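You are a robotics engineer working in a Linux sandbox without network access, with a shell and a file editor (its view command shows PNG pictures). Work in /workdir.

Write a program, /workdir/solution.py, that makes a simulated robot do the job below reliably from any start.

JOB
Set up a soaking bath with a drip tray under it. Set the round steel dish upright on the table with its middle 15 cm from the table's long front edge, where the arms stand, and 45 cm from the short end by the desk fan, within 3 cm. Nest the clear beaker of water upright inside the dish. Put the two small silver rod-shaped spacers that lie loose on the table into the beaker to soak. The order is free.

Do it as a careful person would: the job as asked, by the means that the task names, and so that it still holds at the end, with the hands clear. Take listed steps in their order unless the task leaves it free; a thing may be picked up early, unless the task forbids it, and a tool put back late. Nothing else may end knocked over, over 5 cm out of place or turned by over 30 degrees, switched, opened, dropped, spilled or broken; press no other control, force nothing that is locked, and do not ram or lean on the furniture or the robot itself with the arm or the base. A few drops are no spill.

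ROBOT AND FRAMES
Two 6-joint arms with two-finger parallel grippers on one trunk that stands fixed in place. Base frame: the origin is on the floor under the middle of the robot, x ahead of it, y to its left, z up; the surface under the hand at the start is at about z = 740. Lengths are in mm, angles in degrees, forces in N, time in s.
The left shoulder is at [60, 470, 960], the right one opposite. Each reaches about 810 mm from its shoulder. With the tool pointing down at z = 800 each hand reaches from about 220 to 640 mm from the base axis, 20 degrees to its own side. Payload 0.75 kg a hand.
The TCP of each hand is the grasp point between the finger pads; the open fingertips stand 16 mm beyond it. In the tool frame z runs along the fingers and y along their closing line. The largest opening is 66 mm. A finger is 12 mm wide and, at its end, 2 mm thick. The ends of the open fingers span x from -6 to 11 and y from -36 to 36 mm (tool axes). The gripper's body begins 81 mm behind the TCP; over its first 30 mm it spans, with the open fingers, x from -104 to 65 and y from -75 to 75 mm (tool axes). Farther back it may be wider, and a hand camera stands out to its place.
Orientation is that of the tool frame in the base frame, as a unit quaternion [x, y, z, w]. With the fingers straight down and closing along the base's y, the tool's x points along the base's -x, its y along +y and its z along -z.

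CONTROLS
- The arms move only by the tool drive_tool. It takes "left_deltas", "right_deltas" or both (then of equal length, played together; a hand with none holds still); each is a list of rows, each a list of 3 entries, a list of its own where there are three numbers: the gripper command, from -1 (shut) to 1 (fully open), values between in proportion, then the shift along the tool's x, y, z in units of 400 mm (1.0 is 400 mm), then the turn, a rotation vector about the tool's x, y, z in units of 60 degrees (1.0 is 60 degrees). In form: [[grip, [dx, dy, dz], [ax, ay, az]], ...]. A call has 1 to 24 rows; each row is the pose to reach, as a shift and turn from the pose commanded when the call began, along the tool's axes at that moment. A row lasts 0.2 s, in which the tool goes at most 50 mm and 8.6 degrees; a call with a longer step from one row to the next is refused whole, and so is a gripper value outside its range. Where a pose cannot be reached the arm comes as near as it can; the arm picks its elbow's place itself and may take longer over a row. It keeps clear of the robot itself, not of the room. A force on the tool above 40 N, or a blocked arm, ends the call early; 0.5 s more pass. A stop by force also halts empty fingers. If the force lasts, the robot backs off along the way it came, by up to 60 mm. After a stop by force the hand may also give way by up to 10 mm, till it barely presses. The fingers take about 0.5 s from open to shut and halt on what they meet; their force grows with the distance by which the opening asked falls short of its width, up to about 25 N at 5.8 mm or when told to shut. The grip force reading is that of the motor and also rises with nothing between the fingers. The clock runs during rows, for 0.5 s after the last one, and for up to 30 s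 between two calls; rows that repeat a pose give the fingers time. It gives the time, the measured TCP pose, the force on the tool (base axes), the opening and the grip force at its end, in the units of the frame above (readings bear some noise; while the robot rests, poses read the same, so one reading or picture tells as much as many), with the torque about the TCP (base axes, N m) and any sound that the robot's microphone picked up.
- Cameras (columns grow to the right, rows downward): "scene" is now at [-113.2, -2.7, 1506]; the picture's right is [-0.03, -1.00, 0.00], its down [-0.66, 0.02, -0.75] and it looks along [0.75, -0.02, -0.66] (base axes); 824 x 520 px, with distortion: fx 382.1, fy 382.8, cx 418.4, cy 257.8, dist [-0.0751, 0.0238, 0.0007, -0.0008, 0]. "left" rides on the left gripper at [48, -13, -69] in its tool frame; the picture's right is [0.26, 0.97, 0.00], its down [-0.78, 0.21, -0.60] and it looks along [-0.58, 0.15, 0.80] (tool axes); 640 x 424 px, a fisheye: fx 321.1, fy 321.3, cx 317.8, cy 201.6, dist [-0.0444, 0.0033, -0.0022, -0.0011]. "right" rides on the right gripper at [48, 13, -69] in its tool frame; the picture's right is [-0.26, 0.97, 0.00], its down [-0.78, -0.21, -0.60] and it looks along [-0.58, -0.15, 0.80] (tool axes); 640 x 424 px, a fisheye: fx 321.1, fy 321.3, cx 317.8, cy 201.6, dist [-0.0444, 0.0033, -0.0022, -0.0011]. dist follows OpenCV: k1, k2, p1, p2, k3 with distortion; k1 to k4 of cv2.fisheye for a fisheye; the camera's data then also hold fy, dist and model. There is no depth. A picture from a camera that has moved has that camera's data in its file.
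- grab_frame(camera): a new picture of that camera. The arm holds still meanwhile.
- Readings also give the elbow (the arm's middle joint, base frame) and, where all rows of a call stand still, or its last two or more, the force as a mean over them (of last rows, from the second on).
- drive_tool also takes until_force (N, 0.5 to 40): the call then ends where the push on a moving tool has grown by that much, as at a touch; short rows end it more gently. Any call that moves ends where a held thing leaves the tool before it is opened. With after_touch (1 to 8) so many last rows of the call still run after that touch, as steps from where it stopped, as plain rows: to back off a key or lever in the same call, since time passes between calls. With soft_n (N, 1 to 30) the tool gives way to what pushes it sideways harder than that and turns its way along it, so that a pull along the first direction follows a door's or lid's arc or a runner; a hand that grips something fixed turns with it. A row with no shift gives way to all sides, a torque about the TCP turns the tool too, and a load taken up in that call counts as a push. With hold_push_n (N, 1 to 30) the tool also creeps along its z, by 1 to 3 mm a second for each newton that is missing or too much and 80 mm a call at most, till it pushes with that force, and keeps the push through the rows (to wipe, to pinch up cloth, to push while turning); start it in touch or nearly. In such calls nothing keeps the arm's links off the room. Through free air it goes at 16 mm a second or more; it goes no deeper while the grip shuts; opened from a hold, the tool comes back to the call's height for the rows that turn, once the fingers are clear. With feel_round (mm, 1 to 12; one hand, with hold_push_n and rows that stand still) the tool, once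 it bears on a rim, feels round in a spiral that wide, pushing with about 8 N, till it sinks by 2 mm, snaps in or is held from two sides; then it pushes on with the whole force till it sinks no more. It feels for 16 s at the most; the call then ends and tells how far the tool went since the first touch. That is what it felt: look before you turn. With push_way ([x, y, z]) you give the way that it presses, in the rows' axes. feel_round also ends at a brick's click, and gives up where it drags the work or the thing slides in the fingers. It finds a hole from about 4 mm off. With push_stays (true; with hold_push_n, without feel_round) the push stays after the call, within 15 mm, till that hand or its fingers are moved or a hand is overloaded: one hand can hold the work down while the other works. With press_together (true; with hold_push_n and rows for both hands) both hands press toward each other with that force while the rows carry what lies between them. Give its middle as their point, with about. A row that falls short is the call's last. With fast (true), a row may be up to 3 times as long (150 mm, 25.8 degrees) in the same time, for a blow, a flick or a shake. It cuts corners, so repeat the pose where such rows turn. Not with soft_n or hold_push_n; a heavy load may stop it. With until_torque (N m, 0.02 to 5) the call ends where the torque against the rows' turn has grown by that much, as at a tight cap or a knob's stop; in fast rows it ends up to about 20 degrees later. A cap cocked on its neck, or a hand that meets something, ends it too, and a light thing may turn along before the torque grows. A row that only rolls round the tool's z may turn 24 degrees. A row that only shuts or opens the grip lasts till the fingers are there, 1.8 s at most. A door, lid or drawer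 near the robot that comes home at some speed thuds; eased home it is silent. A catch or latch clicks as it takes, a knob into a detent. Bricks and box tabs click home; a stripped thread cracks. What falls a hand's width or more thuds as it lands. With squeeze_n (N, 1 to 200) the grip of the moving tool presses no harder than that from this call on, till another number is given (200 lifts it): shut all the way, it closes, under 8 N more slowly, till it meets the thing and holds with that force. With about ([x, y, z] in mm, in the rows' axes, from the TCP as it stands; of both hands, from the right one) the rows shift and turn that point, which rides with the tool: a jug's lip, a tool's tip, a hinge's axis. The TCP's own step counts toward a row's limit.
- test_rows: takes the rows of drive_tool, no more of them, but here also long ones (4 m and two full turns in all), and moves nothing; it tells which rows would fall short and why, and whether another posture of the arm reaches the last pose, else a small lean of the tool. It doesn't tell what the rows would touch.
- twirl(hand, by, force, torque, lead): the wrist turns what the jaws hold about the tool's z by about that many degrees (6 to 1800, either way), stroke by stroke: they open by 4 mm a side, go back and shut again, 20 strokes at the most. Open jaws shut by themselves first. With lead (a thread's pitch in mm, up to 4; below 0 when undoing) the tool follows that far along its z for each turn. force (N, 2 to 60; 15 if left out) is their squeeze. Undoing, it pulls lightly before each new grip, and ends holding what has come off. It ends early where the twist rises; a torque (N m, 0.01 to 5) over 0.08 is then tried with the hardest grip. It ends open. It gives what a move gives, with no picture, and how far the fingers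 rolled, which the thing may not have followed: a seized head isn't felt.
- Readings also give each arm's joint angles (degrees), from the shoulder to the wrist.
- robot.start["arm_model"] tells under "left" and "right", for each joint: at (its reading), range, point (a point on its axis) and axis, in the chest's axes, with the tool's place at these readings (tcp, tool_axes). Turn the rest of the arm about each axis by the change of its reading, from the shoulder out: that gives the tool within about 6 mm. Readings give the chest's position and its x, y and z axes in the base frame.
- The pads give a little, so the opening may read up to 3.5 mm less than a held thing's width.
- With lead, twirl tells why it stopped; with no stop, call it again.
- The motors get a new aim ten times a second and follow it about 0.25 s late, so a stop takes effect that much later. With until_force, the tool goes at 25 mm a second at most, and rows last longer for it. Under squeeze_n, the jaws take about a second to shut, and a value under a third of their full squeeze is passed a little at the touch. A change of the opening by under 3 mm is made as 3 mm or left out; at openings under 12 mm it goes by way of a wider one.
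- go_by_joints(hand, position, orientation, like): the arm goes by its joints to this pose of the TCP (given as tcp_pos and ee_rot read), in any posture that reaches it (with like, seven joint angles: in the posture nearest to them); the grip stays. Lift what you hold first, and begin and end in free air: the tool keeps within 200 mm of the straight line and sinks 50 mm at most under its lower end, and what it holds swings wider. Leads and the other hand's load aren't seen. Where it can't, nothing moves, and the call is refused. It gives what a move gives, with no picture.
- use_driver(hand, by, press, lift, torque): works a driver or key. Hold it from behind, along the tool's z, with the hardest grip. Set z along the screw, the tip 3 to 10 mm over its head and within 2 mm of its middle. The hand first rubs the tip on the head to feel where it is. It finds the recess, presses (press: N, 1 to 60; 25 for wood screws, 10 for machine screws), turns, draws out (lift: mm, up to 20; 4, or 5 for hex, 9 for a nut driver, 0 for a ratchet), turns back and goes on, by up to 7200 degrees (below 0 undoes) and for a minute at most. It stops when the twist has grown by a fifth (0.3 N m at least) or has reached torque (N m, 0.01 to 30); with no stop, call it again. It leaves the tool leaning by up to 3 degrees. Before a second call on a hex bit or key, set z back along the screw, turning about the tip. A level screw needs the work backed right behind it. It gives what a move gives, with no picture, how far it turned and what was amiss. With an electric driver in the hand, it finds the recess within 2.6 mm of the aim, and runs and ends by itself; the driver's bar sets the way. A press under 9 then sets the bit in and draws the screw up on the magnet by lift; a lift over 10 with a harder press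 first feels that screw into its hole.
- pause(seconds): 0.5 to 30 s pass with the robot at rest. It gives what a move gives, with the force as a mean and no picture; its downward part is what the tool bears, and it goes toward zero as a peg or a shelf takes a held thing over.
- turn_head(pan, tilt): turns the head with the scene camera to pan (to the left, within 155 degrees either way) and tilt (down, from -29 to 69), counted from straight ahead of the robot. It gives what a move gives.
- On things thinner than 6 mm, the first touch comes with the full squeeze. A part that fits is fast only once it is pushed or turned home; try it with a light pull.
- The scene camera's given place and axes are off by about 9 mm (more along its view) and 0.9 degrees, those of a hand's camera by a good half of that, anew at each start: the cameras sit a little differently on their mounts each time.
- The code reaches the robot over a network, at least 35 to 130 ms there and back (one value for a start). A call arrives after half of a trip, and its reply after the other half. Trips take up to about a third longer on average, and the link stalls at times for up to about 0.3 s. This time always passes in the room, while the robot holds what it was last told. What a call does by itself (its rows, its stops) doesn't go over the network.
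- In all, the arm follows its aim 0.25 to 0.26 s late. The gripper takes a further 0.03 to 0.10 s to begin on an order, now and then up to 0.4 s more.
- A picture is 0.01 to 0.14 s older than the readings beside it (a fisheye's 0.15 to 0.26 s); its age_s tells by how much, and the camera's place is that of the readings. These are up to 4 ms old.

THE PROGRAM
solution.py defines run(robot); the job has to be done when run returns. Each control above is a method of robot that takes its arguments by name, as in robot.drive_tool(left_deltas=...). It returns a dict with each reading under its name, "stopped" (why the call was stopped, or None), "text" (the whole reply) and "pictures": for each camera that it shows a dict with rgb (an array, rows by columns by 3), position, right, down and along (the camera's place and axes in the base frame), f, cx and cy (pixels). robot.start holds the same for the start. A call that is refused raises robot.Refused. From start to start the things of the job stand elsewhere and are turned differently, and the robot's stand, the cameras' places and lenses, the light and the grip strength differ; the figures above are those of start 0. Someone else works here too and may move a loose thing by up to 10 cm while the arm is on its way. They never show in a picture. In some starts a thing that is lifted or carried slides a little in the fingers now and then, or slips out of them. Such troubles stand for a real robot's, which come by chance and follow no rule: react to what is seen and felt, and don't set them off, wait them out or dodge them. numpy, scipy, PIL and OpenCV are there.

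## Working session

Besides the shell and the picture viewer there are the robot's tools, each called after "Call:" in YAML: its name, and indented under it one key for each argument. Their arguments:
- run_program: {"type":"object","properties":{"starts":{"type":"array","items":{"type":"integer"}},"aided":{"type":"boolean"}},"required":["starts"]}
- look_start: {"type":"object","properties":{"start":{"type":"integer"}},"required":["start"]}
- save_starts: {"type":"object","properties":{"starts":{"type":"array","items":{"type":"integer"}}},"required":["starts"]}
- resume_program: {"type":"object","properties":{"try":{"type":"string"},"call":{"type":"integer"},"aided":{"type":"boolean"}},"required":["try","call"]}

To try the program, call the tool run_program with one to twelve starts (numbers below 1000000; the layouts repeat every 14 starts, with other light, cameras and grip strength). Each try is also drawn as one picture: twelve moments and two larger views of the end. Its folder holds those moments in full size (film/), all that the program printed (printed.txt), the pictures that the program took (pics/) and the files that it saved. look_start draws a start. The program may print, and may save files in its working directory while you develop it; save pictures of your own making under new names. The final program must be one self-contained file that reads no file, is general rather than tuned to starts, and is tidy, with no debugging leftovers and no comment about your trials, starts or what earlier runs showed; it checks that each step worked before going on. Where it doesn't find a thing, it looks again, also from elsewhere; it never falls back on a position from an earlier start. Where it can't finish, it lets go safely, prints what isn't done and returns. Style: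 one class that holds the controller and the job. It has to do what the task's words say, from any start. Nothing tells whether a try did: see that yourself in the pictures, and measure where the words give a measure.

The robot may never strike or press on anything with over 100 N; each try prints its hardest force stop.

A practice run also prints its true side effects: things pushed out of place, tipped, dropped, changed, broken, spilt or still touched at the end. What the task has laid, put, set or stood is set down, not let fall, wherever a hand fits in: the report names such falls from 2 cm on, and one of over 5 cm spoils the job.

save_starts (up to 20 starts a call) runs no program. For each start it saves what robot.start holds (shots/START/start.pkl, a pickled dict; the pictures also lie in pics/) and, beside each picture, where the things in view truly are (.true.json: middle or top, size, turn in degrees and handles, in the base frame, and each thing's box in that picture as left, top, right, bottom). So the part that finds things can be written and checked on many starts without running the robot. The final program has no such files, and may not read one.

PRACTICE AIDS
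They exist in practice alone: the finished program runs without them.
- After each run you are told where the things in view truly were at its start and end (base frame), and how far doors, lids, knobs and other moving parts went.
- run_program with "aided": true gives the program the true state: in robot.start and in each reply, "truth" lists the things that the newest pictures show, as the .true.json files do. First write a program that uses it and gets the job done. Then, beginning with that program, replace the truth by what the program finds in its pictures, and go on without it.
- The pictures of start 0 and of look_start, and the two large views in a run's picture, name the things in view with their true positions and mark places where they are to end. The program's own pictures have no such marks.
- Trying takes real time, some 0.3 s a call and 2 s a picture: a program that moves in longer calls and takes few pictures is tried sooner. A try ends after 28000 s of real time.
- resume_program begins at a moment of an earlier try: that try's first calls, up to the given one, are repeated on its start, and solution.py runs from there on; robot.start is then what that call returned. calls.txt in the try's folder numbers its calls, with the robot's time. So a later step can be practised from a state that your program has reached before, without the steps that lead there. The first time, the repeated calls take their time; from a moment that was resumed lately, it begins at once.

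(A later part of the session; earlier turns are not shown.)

View /workdir/v/a.png

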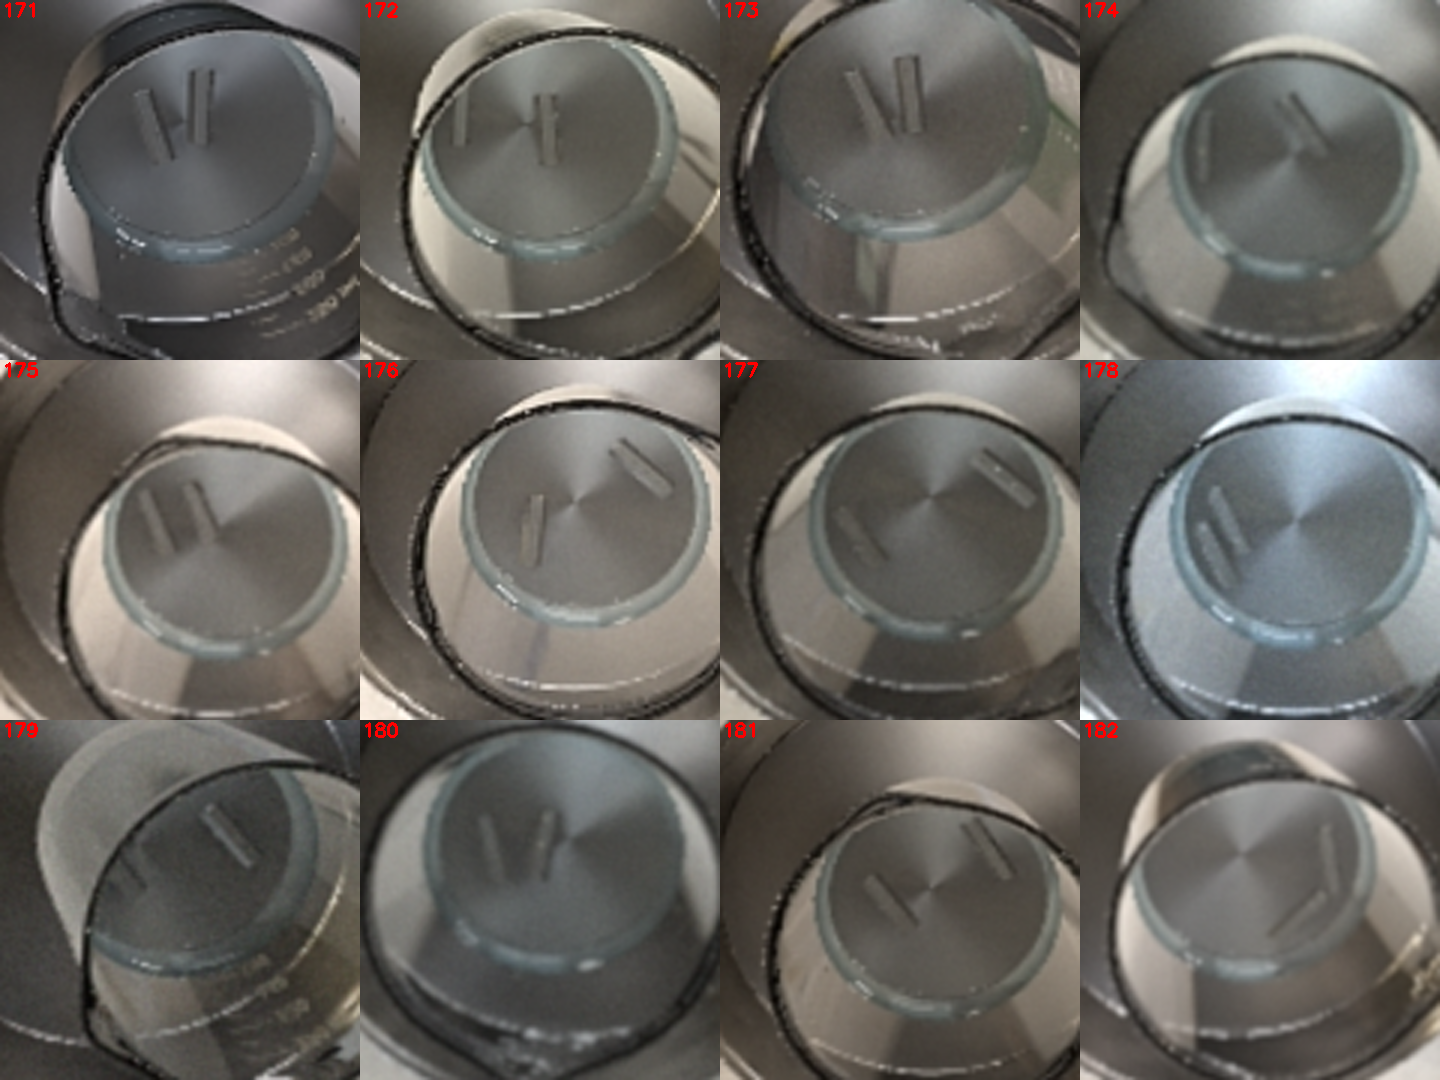

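```bash
cd /workdir && wc -l solution.py && cat solution.py | sed -n 1,420p
```

```text
1190 solution.py
"""Set up a soaking bath: dish at its place, beaker in the dish, two spacers in the beaker.

Lengths are in mm and angles in degrees. Each arm first calibrates its wrist and its camera from
a few pictures; every grasp and every release is then aimed with that arm's own camera.
"""
from types import SimpleNamespace

import cv2
import numpy as np
from scipy import ndimage, signal
from scipy.optimize import least_squares
from scipy.spatial.transform import Rotation

# The job.
FROM_FRONT, FROM_END = 150.0, 450.0
CLOSE, NEAR_ENOUGH = 10.0, 18.0              # how near a place is aimed for, and how near will do
SPACER_COUNT = 2
TABLE_Z = 740.0

# The things. A vessel is pinched by its wall, `pinch` from its axis and `depth` under its rim, and
# carried at `speed` in mm/s; it is seen best at `sight` in tool axes.
DISH = SimpleNamespace(name="dish", hand="left", radius=74.5, height=42.0, floor=14.0, clear=False,
                       pinch=69.0, depth=9.0, flare=16.0, speed=90.0, sight=(-30.0, 0.0, 195.0))
BEAKER = SimpleNamespace(name="beaker", hand="right", radius=34.7, height=95.0, clear=True,
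                         pinch=34.0, depth=27.0, flare=0.0, speed=40.0, sight=(8.0, 0.0, 110.0))
WALL_WIDTH = 5.0                             # of either vessel, at the most
SPACER_LENGTH, SPACER_WIDTH = 20.0, 5.5
RELEASE_DEPTH = 30.0                         # this far into the beaker the fingers still have room to open

# The robot.
SIDE = {"left": 1.0, "right": -1.0}
JOINTS = [0, 1, 3, 4, 5, 6]
FULL_GAP = 66.0
TIP = 16.0                                   # the fingertips stand this far beyond the TCP
APEX = np.array([9.5, 1.0, TIP])             # fingertip corner next to the camera; y from the pad
PAD = np.array([3.0, 0.0, TIP])              # middle of the fingertips
FINGER = [(TIP, -1.0, 10.0, 2.0), (-44.0, -21.0, 27.0, 25.0),    # sections: z, from x, to x, thickness
          (-62.0, -27.0, 32.0, 27.0), (-81.0, -24.0, 26.0, 24.0)]
SPACER_GAP, WALL_GAP = 24.0, 32.0            # openings with which the fingers come to a grasp
SPACER_HOLDS = [(False, SPACER_GAP, 0.0), (True, 31.0, 0.0),     # whether by its ends, the opening,
                (False, 18.0, 3.0), (False, 18.0, -3.0)]         # and a shift along the closing line
GENTLE, FIRM = 9.0, 200.0                    # squeeze in newtons; a spacer is carried gently
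LIFT, OVER_DISH = 22.0, DISH.height + 38.0   # a vessel is carried this high: over the table, over the dish
EMPTY_GAP = 1.2                              # shut fingers read more than this with anything between them
SURVEY_SIGHT = (-25.0, 0.0, 240.0)           # where a spot of the table is, in tool axes, for an overview
COLUMNS = {"left": (110.0, 310.0), "right": (-110.0, -310.0)}            # y of the overviews
WIDE_COLUMNS = {"left": (220.0, -20.0), "right": (-480.0, -210.0, 10.0)}
SAFE_Z = TABLE_Z + 150.0                     # from here up the hand passes over everything
LEAD_UP = np.array([0.15, 0.45, 0.40, 0.0, 0.0, 0.2])        # command ahead of a rising joint
LEAD_DOWN = np.array([-0.15, -1.30, -0.35, 0.0, -0.3, -0.2])  # and of a falling one
ELBOW_LEAST = 34.0                           # a straighter elbow is too near its singularity
UP = np.array([0.0, 0.0, 1.0])


# ---------------------------------------------------------------- geometry

def turn(degrees):
    """Rotation matrix of a rotation vector given in degrees."""
    return cv2.Rodrigues(np.radians(np.asarray(degrees, float)))[0]


def turn_of(matrix):
    return np.degrees(Rotation.from_matrix(matrix).as_rotvec())


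def heading(degrees):
    return np.array([np.cos(np.radians(degrees)), np.sin(np.radians(degrees)), 0.0])


def bearing(vector):
    return float(np.degrees(np.arctan2(vector[1], vector[0])))


def wrapped(degrees, period=360.0):
    return (degrees + period / 2) % period - period / 2


def apart(a, b):
    """Distance as seen from above."""
    return float(np.hypot(a[0] - b[0], a[1] - b[1]))


def off_path(point, start, end):
    """Distance from a straight path, as seen from above."""
    way = (end - start)[:2]
    return apart(point, start[:2] + way * np.clip((point - start)[:2] @ way / (way @ way + 1e-9), 0.0, 1.0))


def at_height(point, z):
    return np.array([point[0], point[1], z], float)


def pointing(yaw=0.0, lean=0.0, toward=0.0):
    """Tool axes: fingers down, the camera facing `yaw`, the tips swung out by `lean` `toward`."""
    return turn(heading(toward - 90.0) * lean) @ turn(UP * yaw) @ np.diag([-1.0, 1.0, -1.0])


def circle(centre, radius, count=72):
    angles = np.linspace(0, 2 * np.pi, count, endpoint=False)
    return centre + radius * np.stack([np.cos(angles), np.sin(angles), 0 * angles], -1)


def forward(arm, joints):
    """TCP, tool axes, joint axes and joint points that the motors would read at these joints."""
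    rot, shift, axes, points = np.eye(3), np.zeros(3), [], []
    for axis, point, angle in zip(arm.axes, arm.points, joints - arm.zero):
        axes.append(rot @ axis)
        points.append(rot @ point + shift)
        step = turn(axis * angle)
        shift = shift + rot @ (point - step @ point)
        rot = rot @ step
    return rot @ arm.tcp + shift, rot @ arm.tool, np.array(axes), np.array(points)


def inverse(arm, pos, rot, joints, twist=(0.0, 0.0, 0.0)):
    """Joints near the given ones for a pose, with the wrist joints off by `twist`; else None."""
    joints = np.array(joints, float)
    for _ in range(40):
        tcp, tool, axes, points = forward(arm, joints)
        miss = np.r_[pos - tcp, 3.0 * turn_of(rot @ (turn(twist @ axes[3:]) @ tool).T)]
        if np.abs(miss).max() < 0.02:
            return joints
        jacobian = np.r_[np.radians(np.cross(axes, tcp - points)).T, 3.0 * axes.T]
        step = np.linalg.solve(jacobian.T @ jacobian + 1e-3 * np.eye(6), jacobian.T @ miss)
        joints += step * min(1.0, 25.0 / np.abs(step).max())
    return None


def project(view, points):
    """Pixels, in a hand camera's fisheye picture, of points in the base frame."""
    x, y, z = np.moveaxis((np.asarray(points, float) - view.pos) @ view.axes, -1, 0)
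    radial = np.hypot(x, y) + 1e-9
    angle = np.arctan2(radial, z)
    scale = angle * np.polyval(np.r_[view.dist[::-1], 1.0], np.minimum(angle, 1.5) ** 2) / radial
    return np.stack([x * scale, y * scale], -1) * view.matrix.diagonal()[:2] + view.matrix[:2, 2]


def rays(view, pixels):
    """Unit directions, in the base frame, of pixels."""
    flat = cv2.fisheye.undistortPoints(np.asarray(pixels, float).reshape(-1, 1, 2), view.matrix, view.dist)[:, 0]
    out = np.c_[flat, np.ones(len(flat))] @ view.axes.T
    return out / np.linalg.norm(out, axis=1, keepdims=True)


def sample(view, image, points):
    """Values of an image of this view at a two-dimensional array of points."""
    pixels = project(view, points).astype(np.float32)
    return cv2.remap(image, pixels[..., 0], pixels[..., 1], cv2.INTER_LINEAR)


def grid(low, high, z, step):
    """Points of a level rectangle, with x along the first index and y along the second."""
    x, y = np.meshgrid(np.arange(low[0], high[0], step), np.arange(low[1], high[1], step), indexing="ij")
    return np.stack([x, y, np.full_like(x, z, dtype=float)], -1)


# ---------------------------------------------------------------- self-calibration

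def matched_rays(views):
    """For each pair of views, the rays to the features of the room that both show."""
    sift, matcher, found, pairs = cv2.SIFT_create(1500, contrastThreshold=0.02), cv2.BFMatcher(), [], []
    for view in views:
        keys, marks = sift.detectAndCompute(view.grey.astype(np.uint8), (view.clear > 0.5).astype(np.uint8))
        found.append((np.array([key.pt for key in keys]) - 0.25, marks))
    for i, (spots_i, marks_i) in enumerate(found):
        for j, (spots_j, marks_j) in enumerate(found[:i]):
            if min(len(spots_i), len(spots_j)) < 10:
                continue
            good = [(a.queryIdx, a.trainIdx) for a, b in matcher.knnMatch(marks_i, marks_j, k=2)
                    if a.distance < 0.72 * b.distance
                    and np.linalg.norm(spots_i[a.queryIdx] - spots_j[a.trainIdx]) > 6]
            if len(good) >= 12:
                first, second = np.array(good).T
                pairs.append((i, j, rays(views[i], spots_i[first]), rays(views[j], spots_j[second])))
    return pairs


def wrist_twist(views):
    """The wrist joints' remaining offsets, from how the room shifts as the hand moves; or None."""
    pairs = matched_rays(views)

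    def misses(x):
        slack = x[3:].reshape(-1, 6)
        turns = [turn(x[:3] @ view.wrist + 0.2 * s[:3]) for view, s in zip(views, slack)]
        places = [view.tcp + t @ (view.pos - view.tcp) + 0.7 * s[3:] for view, t, s in zip(views, turns, slack)]
        out = []
        for i, j, first, second in pairs:
            normal = np.cross(places[i] - places[j], first @ turns[i].T)
            normal /= np.linalg.norm(normal, axis=1, keepdims=True)
            out.append((normal * (second @ turns[j].T)).sum(1) / 0.002)
        return np.concatenate(out)

    if len(pairs) < 3:
        return None
    x = np.zeros(3 + 6 * len(views))
    prior = np.r_[np.full(3, 1 / 6.0), np.ones(len(x) - 3)]
    for reach in (25.0, 16.0, 10.0, 6.0, 4.0, 2.5, 1.7, 1.2, 1.2, 1.2, 1.2, 1.2):
        weights = 1.2 / (reach + misses(x) ** 2 / reach)
        x = least_squares(lambda y: np.r_[weights * misses(y), prior * y], x, max_nfev=6).x
    return x[:3] if (np.abs(misses(x)) < 1.5).sum() >= 60 and np.abs(x[3:]).max() < 3.0 else None


def fingertip(image, expected, ahead, reach):
    """The pixel of the largest dark shape near an expected pixel that lies farthest ahead."""
    corner = np.maximum(np.round(expected).astype(int) - reach, 0)
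    patch = cv2.resize(image[corner[1]:corner[1] + 2 * reach, corner[0]:corner[0] + 2 * reach], None, fx=3, fy=3)
    dark = ndimage.binary_opening(patch <= np.percentile(patch, [3, 85]).mean(), np.ones((3, 3)))
    labels = ndimage.label(dark)[0]
    spots = np.argwhere(labels == np.bincount(labels[dark]).argmax())[:, ::-1]
    return corner + (spots[np.argmax(spots @ ahead)] + 0.5) / 3 - 0.5


def mount_shift(views):
    """How far the camera sits from its given place, in tool axes, from the fingertips; or None."""
    view = views[-1]
    brightest = np.max([v.grey / np.percentile(v.grey, 90) for v in views], 0).astype(np.float32)
    apexes = np.array([APEX * [1, side, 1] + [0, side * view.gap / 2, 0] for side in (-1, 1)])

    def pixels(points):
        return project(view, view.tcp + points @ view.tool.T)

    aheads = pixels(apexes + UP) - pixels(apexes * [1, 1.012, 1])
    for reach in (50, 70, 90):
        seen = [fingertip(brightest, expected, ahead, reach) for expected, ahead in zip(pixels(apexes), aheads)]
        fit = least_squares(lambda shift: (pixels(apexes - shift) - seen).ravel(), np.zeros(3))
        within = np.abs(seen - pixels(apexes)).max() < reach - 5
        if within and np.abs(fit.fun).max() < 3.0 and np.linalg.norm(fit.x) < 35.0:
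            return fit.x
    return None


def finger_points(side, gap):
    """Points along the edges of one finger, in tool axes."""
    corners = np.array([[[x, side * (gap / 2 + y), z] for x in (back, front) for y in (0.0, thick)]
                        for z, back, front, thick in FINGER])
    return np.concatenate([np.linspace(a, b, 7).reshape(-1, 3) for a, b in zip(corners, corners[1:])])


def room(pos, rot, gap, rims):
    """How far fingers, camera and gripper keep from these vessels as the hand comes straight to a pose."""
    body, camera = grid((-104, -75), (66, 76), -81.0, 18.7), grid((28, -35), (69, 36), -55.0, 10.0)
    hand = np.r_[finger_points(-1, gap), finger_points(1, gap), body.reshape(-1, 3), camera.reshape(-1, 3)]
    points = np.concatenate([pos + (hand - back * UP) @ rot.T for back in (0, 30, 60, 90)])
    return min((np.maximum(np.linalg.norm(points[:, :2] - rims[vessel.name][:2], axis=1) - vessel.radius,
                           points[:, 2] - rims[vessel.name][2]).min()
                for vessel in (DISH, BEAKER) if vessel.name in rims), default=np.inf)


def clear_of_fingers(view):
    """Mask of the part of a hand camera's picture that shows the room."""
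    rows, columns = np.indices(view.grey.shape)
    clear = (np.hypot(columns - view.matrix[0, 2], rows - view.matrix[1, 2]) < 312).astype(np.uint8)
    for side in (-1, 1):
        outline = project(view, view.tcp + finger_points(side, view.gap) @ view.tool.T)
        cv2.fillConvexPoly(clear, cv2.convexHull(np.round(outline).astype(np.int32)), 0)
    return cv2.erode(clear, np.ones((7, 7), np.uint8), borderValue=0).astype(np.float32)


# ---------------------------------------------------------------- finding things in a picture

def shade(view, points):
    """Logarithm of the brightness at these points, and which of them the picture shows well."""
    away = points - view.pos
    steep = -away[..., 2] > 0.5 * np.linalg.norm(away, axis=-1)
    return np.log(sample(view, view.grey, points) + 12.0), (sample(view, view.clear, points) > 0.99) & steep


def tint(view, points):
    """Logarithm of the brightness at these points over the table's, their colour, and which are colourless."""
    channels = np.log((cv2.blur(sample(view, view.rgb, points), (3, 3)) + 12.0) / (view.table_rgb + 12.0))
    colour = np.ptp(channels, axis=2)
    return channels.mean(2), colour, colour < (0.5 if is_burnt(view) else 0.24)


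def is_burnt(view):
    """Whether the table is overexposed, which hides the picture's colour cast."""
    return view.table_rgb.max() > 248


def rim_guesses(view, vessel, z, low, high, count=4):
    """Middles, in a rectangle, of level circles like a vessel's rim: a dark line, or a dark disc's edge."""
    step, half = vessel.radius / 28.0, 32
    points = grid(low - half * step, high + half * step, z, step)
    level, shown = shade(view, points)
    offsets = np.add.outer(np.arange(-half, half + 1), 1j * np.arange(-half, half + 1))
    if vessel.clear:
        xx, xy, yy = (ndimage.gaussian_filter(level, 1.0, order) for order in ((2, 0), (1, 1), (0, 2)))
        facing, power, sizes = (xx - yy + 2j * xy) * (xx + yy > 0), 2, (25.8, 27.0, 28.2, 29.4, 30.4)
    else:
        x, y = (ndimage.gaussian_filter(level, 0.9, order) for order in ((1, 0), (0, 1)))
        facing, power, sizes = x + 1j * y, 1, (26.8, 28.0, 29.2)
    facing *= ndimage.binary_erosion(shown, iterations=2) / (np.abs(facing) + 0.02)
    scores = []
    for size in sizes:
        band = np.exp(-(np.abs(offsets) - size) ** 2)
        band /= band.sum()
        agreement = signal.correlate(facing, band * (offsets / size) ** power, "valid", "fft").real
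        scores.append(agreement / np.maximum(signal.correlate(shown, band, "valid", "fft"), 0.7))
    score = np.max(scores, 0)
    peaks = np.argwhere((score == ndimage.maximum_filter(score, 9)) & (score > 0.15))
    return [points[i + half, j + half] for i, j in sorted(peaks, key=lambda p: -score[tuple(p)])[:count]]


def rim_merit(vessel, level, shown, blur):
    """How much each spot on lines that cross a rim outward, in steps of 0.25 mm, looks like that rim."""
    if vessel.clear:
        soft = ndimage.gaussian_filter(level, (0.8 * blur, 0.6), mode=("nearest", "wrap"))
        line = np.minimum(np.roll(soft, 9, 0), np.roll(soft, -9, 0)) - soft
        return np.maximum(line, 0.0) * ndimage.minimum_filter1d(shown, 21, 0) / (np.abs(line) + 0.1)
    rise = 4 * ndimage.gaussian_filter(level, (blur, 0.6), (1, 0), mode=("nearest", "wrap"))
    rise *= ndimage.minimum_filter1d(shown, 13, 0)
    beyond = np.roll(ndimage.maximum_filter1d(np.abs(rise), 15, 0), -19, 0)
    return np.maximum(rise, 0.0) / (np.abs(rise) + 1.5 * beyond + 0.05)


def fit_rim(view, vessel, guess):
    """A vessel's level rim near a guess; its apparent size tells its height."""
    outward, offsets = circle(np.zeros(3), 1.0, 120), np.arange(-26.0, 26.1, 0.25)
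    basis, centre, size = np.c_[outward[:, :2], np.ones(120)], np.array(guess, float), vessel.radius
    steps = np.mgrid[-9:10, -9:10, -9:10].reshape(3, -1).T
    for stride, blur in ((min(1.0, size / 50), 4.0), (0.3, 2.5), (0.1, 2.5)):
        level, shown = shade(view, centre + (size + offsets)[:, None, None] * outward)
        merit = rim_merit(vessel, level, shown, blur)
        rows = np.round(len(offsets) // 2 + 4 * stride * steps @ basis.T).astype(int)
        best = stride * steps[merit[rows, np.arange(120)].sum(1).argmax()]
        centre, size = centre + [best[0], best[1], 0.0], size + best[2]
    on_rim = merit[np.abs(offsets) < 0.6].max(0) > 0.3
    shown = shown[np.abs(offsets) < 4.0].all(0)
    bulge = level[np.abs(offsets - 0.25) <= 0.75].mean(0) - level[np.abs(offsets - 3.5) <= 1.5].min(0)
    bulge = ndimage.uniform_filter1d(shown * bulge, 3, mode="wrap")
    return SimpleNamespace(
        view=view, centre=view.pos + (centre - view.pos) * vessel.radius / size, level=centre,
        shown=shown.mean(), support=(on_rim & shown).mean(),
        spout=bearing(outward[bulge.argmax()]) if vessel.clear and bulge.max() > 0.25 else None)


def is_rim(vessel, rim, least):
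    """Whether a fit shows this vessel along at least this share of its rim, and along most of what is in view."""
    return rim.support >= max(least, (0.63 if vessel.clear else 0.55) * rim.shown)


def find_rim(view, vessel, low, high):
    """The best fit of a vessel's rim in a rectangle, or None."""
    z = view.table_z + vessel.height
    rims = [fit_rim(view, vessel, guess) for guess in rim_guesses(view, vessel, z, low, high)]
    rims = [rim for rim in rims if is_rim(vessel, rim, 0.4) and abs(rim.centre[2] - z) < 28]
    return max(rims, key=lambda rim: rim.support, default=None)


def fit_rod(view, guess):
    """Middle, yaw and sharpness of the spacer-sized rectangle that fits best near a guess."""
    flat, near = grid((-20, -20), (20.1, 20.1), 0.0, 0.25), np.s_[58:103, 58:103]
    length, width = round(4 * SPACER_LENGTH), round(4 * SPACER_WIDTH)

    def outline(yaw):
        points = guess + flat @ turn(UP * yaw).T
        level = shade(view, points)[0]
        ends = np.abs(ndimage.uniform_filter1d(ndimage.gaussian_filter1d(level, 3, 0, 1), width, 1))
        sides = np.abs(ndimage.uniform_filter1d(ndimage.gaussian_filter1d(level, 3, 1, 1), length, 0))
        score = sum(np.sqrt(np.roll(ends, sign * length // 2, 0)) + 2 * np.sqrt(np.roll(sides, sign * width // 2, 1))
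                    for sign in (-1, 1))[near]
        centre = points[near][np.unravel_index(score.argmax(), score.shape)]
        return SimpleNamespace(centre=centre, yaw=float(yaw), sharpness=score.max())

    rough = max(map(outline, range(-90, 90, 12)), key=lambda rod: rod.sharpness)
    return max(map(outline, rough.yaw + np.arange(-8, 9, 2)), key=lambda rod: rod.sharpness)


def bar_contrast(level):
    """How much a spacer-sized bar at each spot of a picture in millimetres differs from all four of its sides."""
    spots, best = grid((-16, -16), (17, 17), 0.0, 1.0), 0.0
    patches = [((0, 0), (8.5, 2.5)), ((0, 6.5), (7.5, 2)), ((0, -6.5), (7.5, 2)), ((14, 0), (2, 3)), ((-14, 0), (2, 3))]
    for yaw in range(0, 180, 15):
        turned = (spots @ turn(UP * yaw))[..., :2]
        kernels = [np.clip(half - np.abs(turned - middle), 0.0, 1.0).prod(2) for middle, half in patches]
        bar, *sides = (cv2.filter2D(level, -1, kernel / kernel.sum()) for kernel in kernels)
        best = np.maximum(best, np.maximum(np.min(sides, 0) - bar, bar - np.max(sides, 0)))
    return best


def stands_out(view, rod):
    """Whether a rod is sharp, and clearly darker than an even, colourless margin close around it."""
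    flat = grid((-15, -7), (16, 8), 0.0, 1.0)
    light, _, grey = tint(view, rod.centre + flat @ turn(UP * rod.yaw).T)
    margin = (np.abs(flat[..., :2]) - (14, 6)).max(2) == 0
    slope = flat[margin] + UP
    ripple = np.ptp(light[margin] - slope @ np.linalg.lstsq(slope, light[margin], rcond=None)[0])
    depth = light[margin].mean() - light[7:-7, 6:-6].mean()
    return rod.sharpness > 0.85 and grey[margin].mean() > 0.9 and depth > max(0.25, 1.5 * ripple)


def lies_along(view, rod, side):
    """Whether a rod has a coloured thing all along one side, and is darker than the table on its other three."""
    flat = grid((-16, -13), (17, 14), 0.0, 1.0)
    light, colour, _ = tint(view, rod.centre + (flat * [1, side, 1]) @ turn(UP * rod.yaw).T)
    core = (np.abs(flat[..., :2]) <= (8, 1)).all(2)
    margin = ((np.abs(flat[..., :2]) - (14, 6)).max(2) == 0) & (flat[..., 1] <= 0)
    return (rod.sharpness > 0.77 and light[margin].min() > light[core].mean() + 0.12 and light[margin].mean() > -0.7
            and colour[:, -7:].max(1).min() > max(0.4, 1.3 * colour[core].mean()))


def find_rods(view, low, high):
    """Small colourless rods in a rectangle of the table, each alone or standing out from a thing beside it."""
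    low, high = np.clip([low, high], view.pos[:2] - 320, view.pos[:2] + 320)
    points = grid(low - 20, high + 21, view.table_z + SPACER_WIDTH / 2, 1.0)
    level, shown = shade(view, points)
    light, colour, grey = tint(view, points)
    contrast = bar_contrast(level) * ndimage.minimum_filter(shown, 25)
    peaks = (contrast == ndimage.maximum_filter(contrast, 15)) & (contrast > 0.04)
    ring, rods = np.round(circle(np.zeros(3), 16.0, 100)[:, :2]).astype(int), []
    for spot in np.argwhere(peaks[20:-20, 20:-20]) + 20:
        around, spot = tuple((spot + ring).T), tuple(spot)
        bare = np.mean(grey[around] & (light[around] > -0.7))
        unrest = np.abs(np.diff(light[around][::3])).sum()
        crossed = ndimage.black_tophat(level[around], 11, mode="wrap").max() > 0.1 + 0.4 * contrast[spot]
        alone = grey[spot] and bare > 0.9 and not crossed and contrast[spot] > 0.04 + 0.15 * unrest
        if alone or (bare > 0.45 and (0.06 if np.mean(colour[around] > 0.4) > 0.12 else 0.14) < contrast[spot] < 0.6):
            rod = fit_rod(view, points[spot])
            least = 0.45 if is_burnt(view) and unrest < 0.3 else 0.9 if unrest > 1.4 else 0.65
            if ((alone and rod.sharpness > least) or (grey[spot] and contrast[spot] > 0.14 and stands_out(view, rod))
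```

```bash
cd /workdir && sed -n 420,800p solution.py
```

```text
            if ((alone and rod.sharpness > least) or (grey[spot] and contrast[spot] > 0.14 and stands_out(view, rod))
                    or any(lies_along(view, rod, side) for side in (1, -1))):
                rods.append(rod)
    return rods


def things_around(view, rod):
    """The spots near a spacer, a millimetre apart, that other things take up."""
    flat = grid((-32, -32), (33, 33), 0.0, 1.0)
    points = rod.centre + flat @ turn(UP * rod.yaw).T
    light, _, grey = tint(view, points)
    beyond = (np.abs(flat[..., :2]) > (13, 6)).any(2)
    return points[beyond & shade(view, points)[1] & ~(grey & (light > -0.9))]


def crossing(view, points, z):
    """Where the lines of sight to these points pass a height."""
    return points + (view.pos - points) * (z - points[..., 2:]) / (view.pos[2] - points[..., 2:])


def rods_in_beaker(view, rim):
    """How many spacers show as dark bars, through its mouth, on the floor of a beaker that stands on the table."""
    points = grid(rim[:2] - 34, rim[:2] + 34, rim[2] - BEAKER.height + 7, 0.5)
    level, shown = shade(view, points)
    for spots in (points, crossing(view, points, rim[2])):
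        shown &= np.linalg.norm((spots - rim)[..., :2], axis=-1) < BEAKER.radius - 4
    dark = shown & (ndimage.median_filter(level, 41) - ndimage.gaussian_filter(level, 1.0) > 0.07)
    spots, half = points[ndimage.binary_opening(dark, iterations=2)], np.array([SPACER_LENGTH, SPACER_WIDTH]) / 2
    for count in range(SPACER_COUNT):
        bars = (np.abs((spots - middle) @ turn(UP * yaw))[:, :2] - half
                for middle in spots[::7] for yaw in range(0, 180, 15))
        outside = max(bars, key=lambda bar: (bar < 0).all(1).sum(), default=spots)
        if 0.25 * (outside < 0).all(1).sum() < 0.3 * SPACER_LENGTH * SPACER_WIDTH:
            return count
        spots = spots[(outside > 2).any(1)]
    return SPACER_COUNT


def is_bare(views, spot, radius):
    """Whether the pictures show nothing but table top around a spot."""
    points, bare = grid(spot[:2] - radius, spot[:2] + radius, TABLE_Z, 3.0), False
    for view in views:
        level, shown = shade(view, points)
        bare = bare | (shown & (level > np.log(0.68 * np.percentile(view.grey, 85) + 12.0)))
    return np.mean(bare) > 0.985


def find_edge(views, inside, outward, span):
    """The nearest straight line past which the table turns dark, as a point and its outward normal.

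    It is sought from `inside` along the bearing `outward`, within `span` to either side.
    """
    across, along = np.arange(0.0, 400.0, 2.0), np.arange(-span, span + 1.0, 4.0)
    points = inside + across[:, None, None] * heading(outward) + along[:, None] * heading(outward + 90)
    falls, counts = 0.0, 0.0
    for view in views:
        level, shown = shade(view, points)
        shown = ndimage.minimum_filter1d(shown, 11, 0)
        falls = falls + shown * np.clip(-ndimage.gaussian_filter1d(level, 2, 0, 1) / 0.08, 0.0, 1.0)
        counts = counts + shown
    slopes = np.tan(np.radians(np.arange(-8, 8.1, 0.5)))
    rows = np.round(np.arange(len(across))[:, None, None] + slopes[:, None] * along / 2.0).astype(int)
    lines = np.clip(rows, 0, len(across) - 1), np.arange(len(along))
    support = (falls / np.maximum(counts, 1))[lines].sum(2) / np.maximum((counts > 0)[lines].sum(2), 0.5 * len(along))
    strong = np.flatnonzero(support.max(1) > 0.55)
    if len(strong) == 0:
        return None
    near = support[strong[0]:strong[0] + 8]
    row, slope = np.array(ndimage.center_of_mass(np.maximum(near - 0.9 * near.max(), 0.0)))
    return inside + heading(outward) * 2.0 * (strong[0] + row), heading(outward + 8 - 0.5 * slope)


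class SoakingBath:
    """The controller of both arms and the job."""

    def __init__(self, robot):
        self.robot = robot
        self.reading = dict(robot.start)
        self.arms = {hand: self.new_arm(hand) for hand in SIDE}
        self.corner = None          # the table's front corner by the fan
        self.goal = None            # where the dish's middle is to be
        self.rims = {}              # middle of each vessel's rim, as last seen
        self.missed = {DISH.name: [], BEAKER.name: []}   # where a close look did not show them
        self.spacers = []           # the loose spacers, as last seen
        self.overview = []          # the last pictures of the table around them
        self.soaking = 0            # how many spacers lie in the beaker
        self.held = None            # what is held, by which hand, and the pose in which it was taken

    # ------------------------------------------------------------ controller

    def new_arm(self, hand):
        model = self.reading["arm_model"][hand]
        chest, origin = np.array(self.reading["chest axes"]).T, np.array(self.reading["chest position"])
        axes = np.array(model["axis"])[JOINTS] @ chest.T
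        return SimpleNamespace(
            axes=axes / np.linalg.norm(axes, axis=1, keepdims=True),
            points=np.array(model["point"])[JOINTS] @ chest.T + origin,
            zero=np.array(model["at"])[JOINTS], limits=np.array(model["range"])[JOINTS],
            tcp=chest @ model["tcp"] + origin,
            tool=Rotation.from_matrix(chest @ np.array(model["tool_axes"]).T).as_matrix(),
            command=self.read_pose(hand), grip=1.0, squeeze=FIRM, leads={1: LEAD_UP.copy(), -1: LEAD_DOWN.copy()},
            calibrated=False, twist=np.zeros(3), mount=np.zeros(3), table_z=TABLE_Z)

    def read_pose(self, hand):
        return (np.array(self.reading[hand + "_tcp_pos"], float),
                Rotation.from_quat(self.reading[hand + "_ee_rot"]).as_matrix())

    def joints(self, hand):
        rounded = np.array(self.reading[hand + "_joint angles"], float)[JOINTS]
        exact = inverse(self.arms[hand], *self.read_pose(hand), rounded)
        return rounded if exact is None else exact

    def pose(self, hand):
        """The TCP and the tool's true axes."""
        arm = self.arms[hand]
        pos, rot = self.read_pose(hand)
        return pos, turn(arm.twist @ forward(arm, self.joints(hand))[2][3:]) @ rot

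    def gap(self, hand):
        return self.reading[hand + "_finger_gap"]

    def posture(self, hand, pos, rot):
        """The joints for a pose that the arm reaches at ease, else None."""
        arm = self.arms[hand]
        wrist = pos - rot[:, 2] * np.linalg.norm(arm.tcp - arm.points[4])
        links = np.linalg.norm(np.diff(arm.points[[1, 2, 4]], axis=0), axis=1).sum()
        if np.linalg.norm(wrist - arm.points[1]) > links:
            return None
        joints = inverse(arm, pos, rot, arm.zero, arm.twist)
        if joints is None:
            return None
        joints = wrapped(joints)
        within = (joints > arm.limits[:, 0] + 5).all() and (joints < arm.limits[:, 1] - 5).all()
        return joints if within and joints[2] > ELBOW_LEAST and abs(joints[3]) < 70 else None

    def lead(self, hand):
        """How far each joint's command leads it now, as far as its friction accounts for that."""
        arm, joints = self.arms[hand], self.joints(hand)
        commanded = inverse(arm, *arm.command, joints)
        return np.clip(0.0 if commanded is None else commanded - joints, *np.sort([arm.leads[-1], arm.leads[1]], 0))

    def drive(self, hand, aims):
        """Play commanded poses, split where a step is too long. False if the robot cut them short."""
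        arm = self.arms[hand]
        steps, (pos, rot) = [], arm.command
        for next_pos, next_rot in aims:
            swing = turn_of(next_rot @ rot.T)
            parts = int(max(np.linalg.norm(next_pos - pos) / 48.0, np.linalg.norm(swing) / 8.3)) + 1
            steps += [(pos + (next_pos - pos) * k / parts, turn(swing * k / parts) @ rot) for k in range(1, parts + 1)]
            pos, rot = next_pos, next_rot
        for first in range(0, len(steps), 24):
            part, (pos, rot) = steps[first:first + 24], arm.command
            rows = [[arm.grip, (rot.T @ (p - pos) / 400.0).tolist(), (turn_of(rot.T @ r) / 60.0).tolist()]
                    for p, r in part]
            try:
                reply = self.robot.drive_tool(**{hand + "_deltas": rows}, squeeze_n=arm.squeeze)
            except self.robot.Refused as refusal:
                raise RuntimeError(f"a move was refused: {refusal}") from None
            self.reading.update(reply)
            arm.command = part[-1]
            if reply["stopped"] or "out of reach" in reply["text"]:
                arm.command = self.read_pose(hand)
                return False
        return True

    def move(self, hand, pos, rot=None, speed=200.0, gap=None, free=True):
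        """Take the TCP straight to a pose, with each joint's command leading it by its friction.

        The leads are learnt from moves that are `free` of touch.
        """
        arm = self.arms[hand]
        start, start_rot = self.pose(hand)
        joints = self.joints(hand)
        pos, rot = np.asarray(pos, float), start_rot if rot is None else rot
        goal = self.posture(hand, pos, rot)
        tool_turn = turn_of(rot @ start_rot.T) @ UP
        if goal is not None:
            by_joints = (goal - joints) @ (forward(arm, joints)[2] @ UP * [1, 0, 0, 0, 0, 1])
            tool_turn += 360.0 * round((by_joints - tool_turn) / 360.0)
        rest = turn_of(rot @ (turn(UP * tool_turn) @ start_rot).T)
        swing = np.hypot(tool_turn, np.linalg.norm(rest))
        seconds = max(np.linalg.norm(pos - start) / speed, swing / min(30.0, speed / 3))
        count = int(seconds / 0.2 * 1.3) + 2
        pace = np.minimum(1.0, np.minimum(np.arange(1, count + 1), np.arange(count, 0, -1)) / max(1.0, count / 4))
        lead, run, aims = self.lead(hand), np.zeros(6), []
        for share in np.cumsum(pace) / pace.sum():
            waypoint = start + (pos - start) * share, turn(rest * share) @ turn(UP * tool_turn * share) @ start_rot
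            following = inverse(arm, *waypoint, joints, arm.twist)
            if following is None:
                raise RuntimeError(f"the {hand} arm does not reach {np.round(pos)}")
            step, joints = following - joints, following
            run = np.where(step * run < 0, step, run + step)
            lead = np.where(np.abs(run) < 0.04, lead, np.where(run > 0, arm.leads[1], arm.leads[-1]))
            aims.append(forward(arm, joints + lead)[:2])
        if gap is not None:
            arm.grip = 2.0 * gap / FULL_GAP - 1.0
        if not self.drive(hand, aims + aims[-1:]):
            raise RuntimeError(self.reading["stopped"] or f"the {hand} arm fell short")
        if free:
            short = np.clip(joints - self.joints(hand), -0.6, 0.6)
            for way, leads in arm.leads.items():
                leads += 0.6 * short * (way * run > 0.4)

    def settle(self, hand, pos, rot=None, speed=200.0, gap=None, within=1.5):
        """Move, and correct what the soft joints leave."""
        rot = self.pose(hand)[1] if rot is None else rot
        for _ in range(3):
            self.move(hand, pos, rot, speed, gap)
            if np.abs(self.pose(hand)[0] - pos).max() < within:
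                break

    def set_gap(self, hand, gap):
        arm = self.arms[hand]
        arm.grip = 2.0 * gap / FULL_GAP - 1.0
        if not any(self.drive(hand, [arm.command] * 3) for _ in range(3)) or self.gap(hand) < gap - 5.0:
            raise RuntimeError(f"the {hand} fingers did not move freely")

    def look(self, hand):
        """A new picture of a hand's camera, with that camera's calibrated pose."""
        arm, picture = self.arms[hand], self.robot.grab_frame(camera=hand)["pictures"][hand]
        rgb, (tcp, tool) = picture["rgb"].astype(np.float32), self.pose(hand)
        wrist = forward(arm, self.joints(hand))[2][3:]
        correction = turn(arm.twist @ wrist)
        axes = Rotation.from_matrix(np.array([picture[name] for name in ("right", "down", "along")]).T).as_matrix()
        view = SimpleNamespace(
            rgb=rgb, grey=rgb.mean(2), tcp=tcp, tool=tool, wrist=wrist, gap=self.gap(hand), table_z=arm.table_z,
            pos=tcp + correction @ (picture["position"] - tcp) + tool @ arm.mount, axes=correction @ axes,
            matrix=np.array([[picture["f"], 0, picture["cx"]], [0, picture["fy"], picture["cy"]], [0, 0, 1.0]]),
            dist=np.array(picture["dist"], float))
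        view.clear = clear_of_fingers(view)
        view.table_rgb = np.percentile(rgb[view.clear > 0.5], 75, axis=0)
        return view

    def rise(self, hand, z=SAFE_Z):
        """Draw the hand back along its fingers till it is this high."""
        pos, rot = self.pose(hand)
        if pos[2] < z - 8:
            back = pos + rot[:, 2] * (z - pos[2]) / rot[2, 2]
            self.move(hand, back, speed=120.0)

    def travel(self, hand, pos, rot, gap=None, speed=200.0):
        """Go to a pose high over the table, without sweeping anything on the way."""
        self.rise(hand, min(SAFE_Z, pos[2]))
        self.move(hand, pos, rot, speed, gap)

    def touch_down(self, hand, pos, rot, press=0.0):
        """Lower the hand toward this pose in steps, till it or its load rests on something, and ease off.

        The command is left `press` mm below where it rests.
        """
        for height in (34.0, 28.0, 22.0, 16.0, 10.0, 4.0, 0.0, -4.0, -8.0, -12.0, -16.0):
            before, aim = self.pose(hand)[0][2], pos + height * UP
            if height <= 0 or before > aim[2] + 3.0:
                self.move(hand, aim, rot, speed=40.0, free=False)
                z = self.pose(hand)[0][2]
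                if before - z < 1.2 and z > aim[2] + 3.5:
                    break
        pos, rot = forward(self.arms[hand], self.joints(hand) + self.lead(hand))[:2]
        self.drive(hand, [(pos - press * UP, rot)] * 2)

    def park(self, hand):
        self.travel(hand, np.array([250.0, SIDE[hand] * 330.0, TABLE_Z + 260]), pointing(), FULL_GAP)

    def calibrate(self, hand):
        """Find the wrist's offsets and the camera's place from pictures along a short tour."""
        arm, views = self.arms[hand], []
        tour = [(260, 300, 270), (260, 140, 270), (370, 130, 210), (360, 290, 200), (230, 220, 200), (310, 60, 240)]
        for count, (x, y, height) in enumerate(tour, 1):
            self.move(hand, [x, SIDE[hand] * y, TABLE_Z + height], pointing(), gap=FULL_GAP)
            views.append(self.look(hand))
            if count >= 4:
                twist, mount = wrist_twist(views), mount_shift(views)
                if twist is not None and mount is not None:
                    arm.calibrated, arm.twist, arm.mount = True, twist, mount
                    return
        raise RuntimeError(f"the {hand} hand's camera could not be calibrated")

    # ------------------------------------------------------------ looking

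    def look_at(self, hand, point, sight=SURVEY_SIGHT, yaw=0.0):
        """A picture with the point at `sight` in tool axes, the tool leaning as far as reach demands."""
        outward = bearing(point - self.arms[hand].points[1])
        for lean in (0.0, 8.0, 16.0, 24.0, 32.0):
            rot = pointing(yaw, lean, outward)
            if self.posture(hand, point - rot @ sight, rot) is not None:
                self.travel(hand, point - rot @ sight, rot, None if self.held else FULL_GAP)
                return self.look(hand)
        return None

    def survey(self, hand, wide=False):
        """Pictures of this hand's side of the table, one after the other; `wide` ones from other places."""
        first = 200.0 if self.corner is None else self.corner[0] + 50.0
        columns = WIDE_COLUMNS[hand] if wide else COLUMNS[hand]
        for count, y in enumerate(columns):
            for x in (0.0, 100.0, 200.0)[::-1 if count % 2 else 1]:
                spot = np.array([first + x + 30.0 * wide, y, TABLE_Z])
                view = self.look_at(hand, spot, yaw=-30.0 * SIDE[hand] * wide)
                if view is not None:
                    yield view

    def strip(self, centre=None, reach=150.0):
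        """The rectangle of the table in which the loose things can be, or its part around a point."""
        low, high = self.corner[:2] - [0.0, 1050.0], self.corner[:2] + [340.0, -10.0]
        if centre is None:
            return low, high
        centre = np.clip(centre[:2], low, high)
        return np.maximum(low, centre - reach), np.minimum(high, centre + reach)

    def measure_edge(self, views, inside, outward, span, yaw):
        """Find a table's edge in these pictures, then measure it from nearly above, as it is rounded."""
        rough = find_edge(views, inside, outward, span)
        view = rough and self.look_at("left", rough[0] - 40.0 * rough[1], yaw=yaw)
        edge = view and find_edge([view], rough[0] - 40.0 * rough[1], outward, 80.0)
        return edge if edge and apart(edge[0], rough[0]) < 30 else None

    def find_table(self):
        """Measure the table's front edge and its end by the fan, and from them the dish's place."""
        views = []
        for wide in (False, True):
            views += self.survey("left", wide)
            front = self.measure_edge(views, np.array([430.0, 20.0, TABLE_Z]), 180.0, 200.0, -90.0)
            end = front and self.measure_edge(views, np.array([front[0][0] + 140.0, 180.0, TABLE_Z]), 90.0, 80.0, 0.0)
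            if end:
                normals, offsets = np.array([front[1], end[1]])[:, :2], np.array([front[0] @ front[1], end[0] @ end[1]])
                self.corner = np.array([front[0][0], end[0][1], TABLE_Z])
                self.goal = np.append(np.linalg.solve(normals, offsets - [FROM_FRONT, FROM_END]), TABLE_Z)
                self.note_rim(DISH, views)
                return
        raise RuntimeError("the table's edges were not found")

    def note_rim(self, vessel, views):
        """Remember where these pictures show a vessel best."""
        rims = [rim for rim in (find_rim(view, vessel, *self.strip()) for view in views) if rim]
        if rims:
            self.rims[vessel.name] = max(rims, key=lambda rim: rim.support).level

    def places_to_look(self, vessel, hand):
        """Where a vessel was, and then where new pictures show something like it."""
        if vessel.name in self.rims:
            yield self.rims[vessel.name]
        for wide in (False, True):
            for view in self.survey(hand, wide):
                rim = find_rim(view, vessel, *self.strip())
                if rim:
                    yield rim.level

    def inspect(self, vessel, hand=None):
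        """Measure a vessel's rim from above, seeking it if it is not where it was."""
        hand = hand or vessel.hand
        for guess in self.places_to_look(vessel, hand):
            for _ in range(3):
                view = self.look_at(hand, guess, vessel.sight)
                rim = view and find_rim(view, vessel, *self.strip(guess))
                if not rim:
                    break
                if apart(rim.centre, guess) < 15 and is_rim(vessel, rim, 0.5):
                    self.rims[vessel.name] = rim.centre
                    return rim
                guess = rim.level
        raise RuntimeError(f"the {vessel.name} was not found")

    def confirm(self, vessel, hand):
        """Look from where the hand is: measure a vessel's rim anew, if it still stands where it did.

        A vessel that was found again at the very place where such a look had missed it is just hard to see there.
        """
        known = self.rims[vessel.name]
        rim = fit_rim(self.look(hand), vessel, known)
        if is_rim(vessel, rim, 0.2 if vessel.clear else 0.12):
            return rim
        if any(apart(known, place) < 8 for place in self.missed[vessel.name]):
            return SimpleNamespace(centre=known, level=known)
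        self.missed[vessel.name].append(known)
        raise RuntimeError(f"the {vessel.name} is no longer seen where it was")

    def slide(self, vessel, unslid):
        """How far a held vessel has slid down in the fingers, given where its rim would otherwise be."""
        view = self.look(vessel.hand)
        rim = max((fit_rim(view, vessel, unslid - drop * UP) for drop in range(0, 33, 8)), key=lambda fit: fit.support)
        return unslid[2] - rim.centre[2] if is_rim(vessel, rim, 0.2) else 0.0
```

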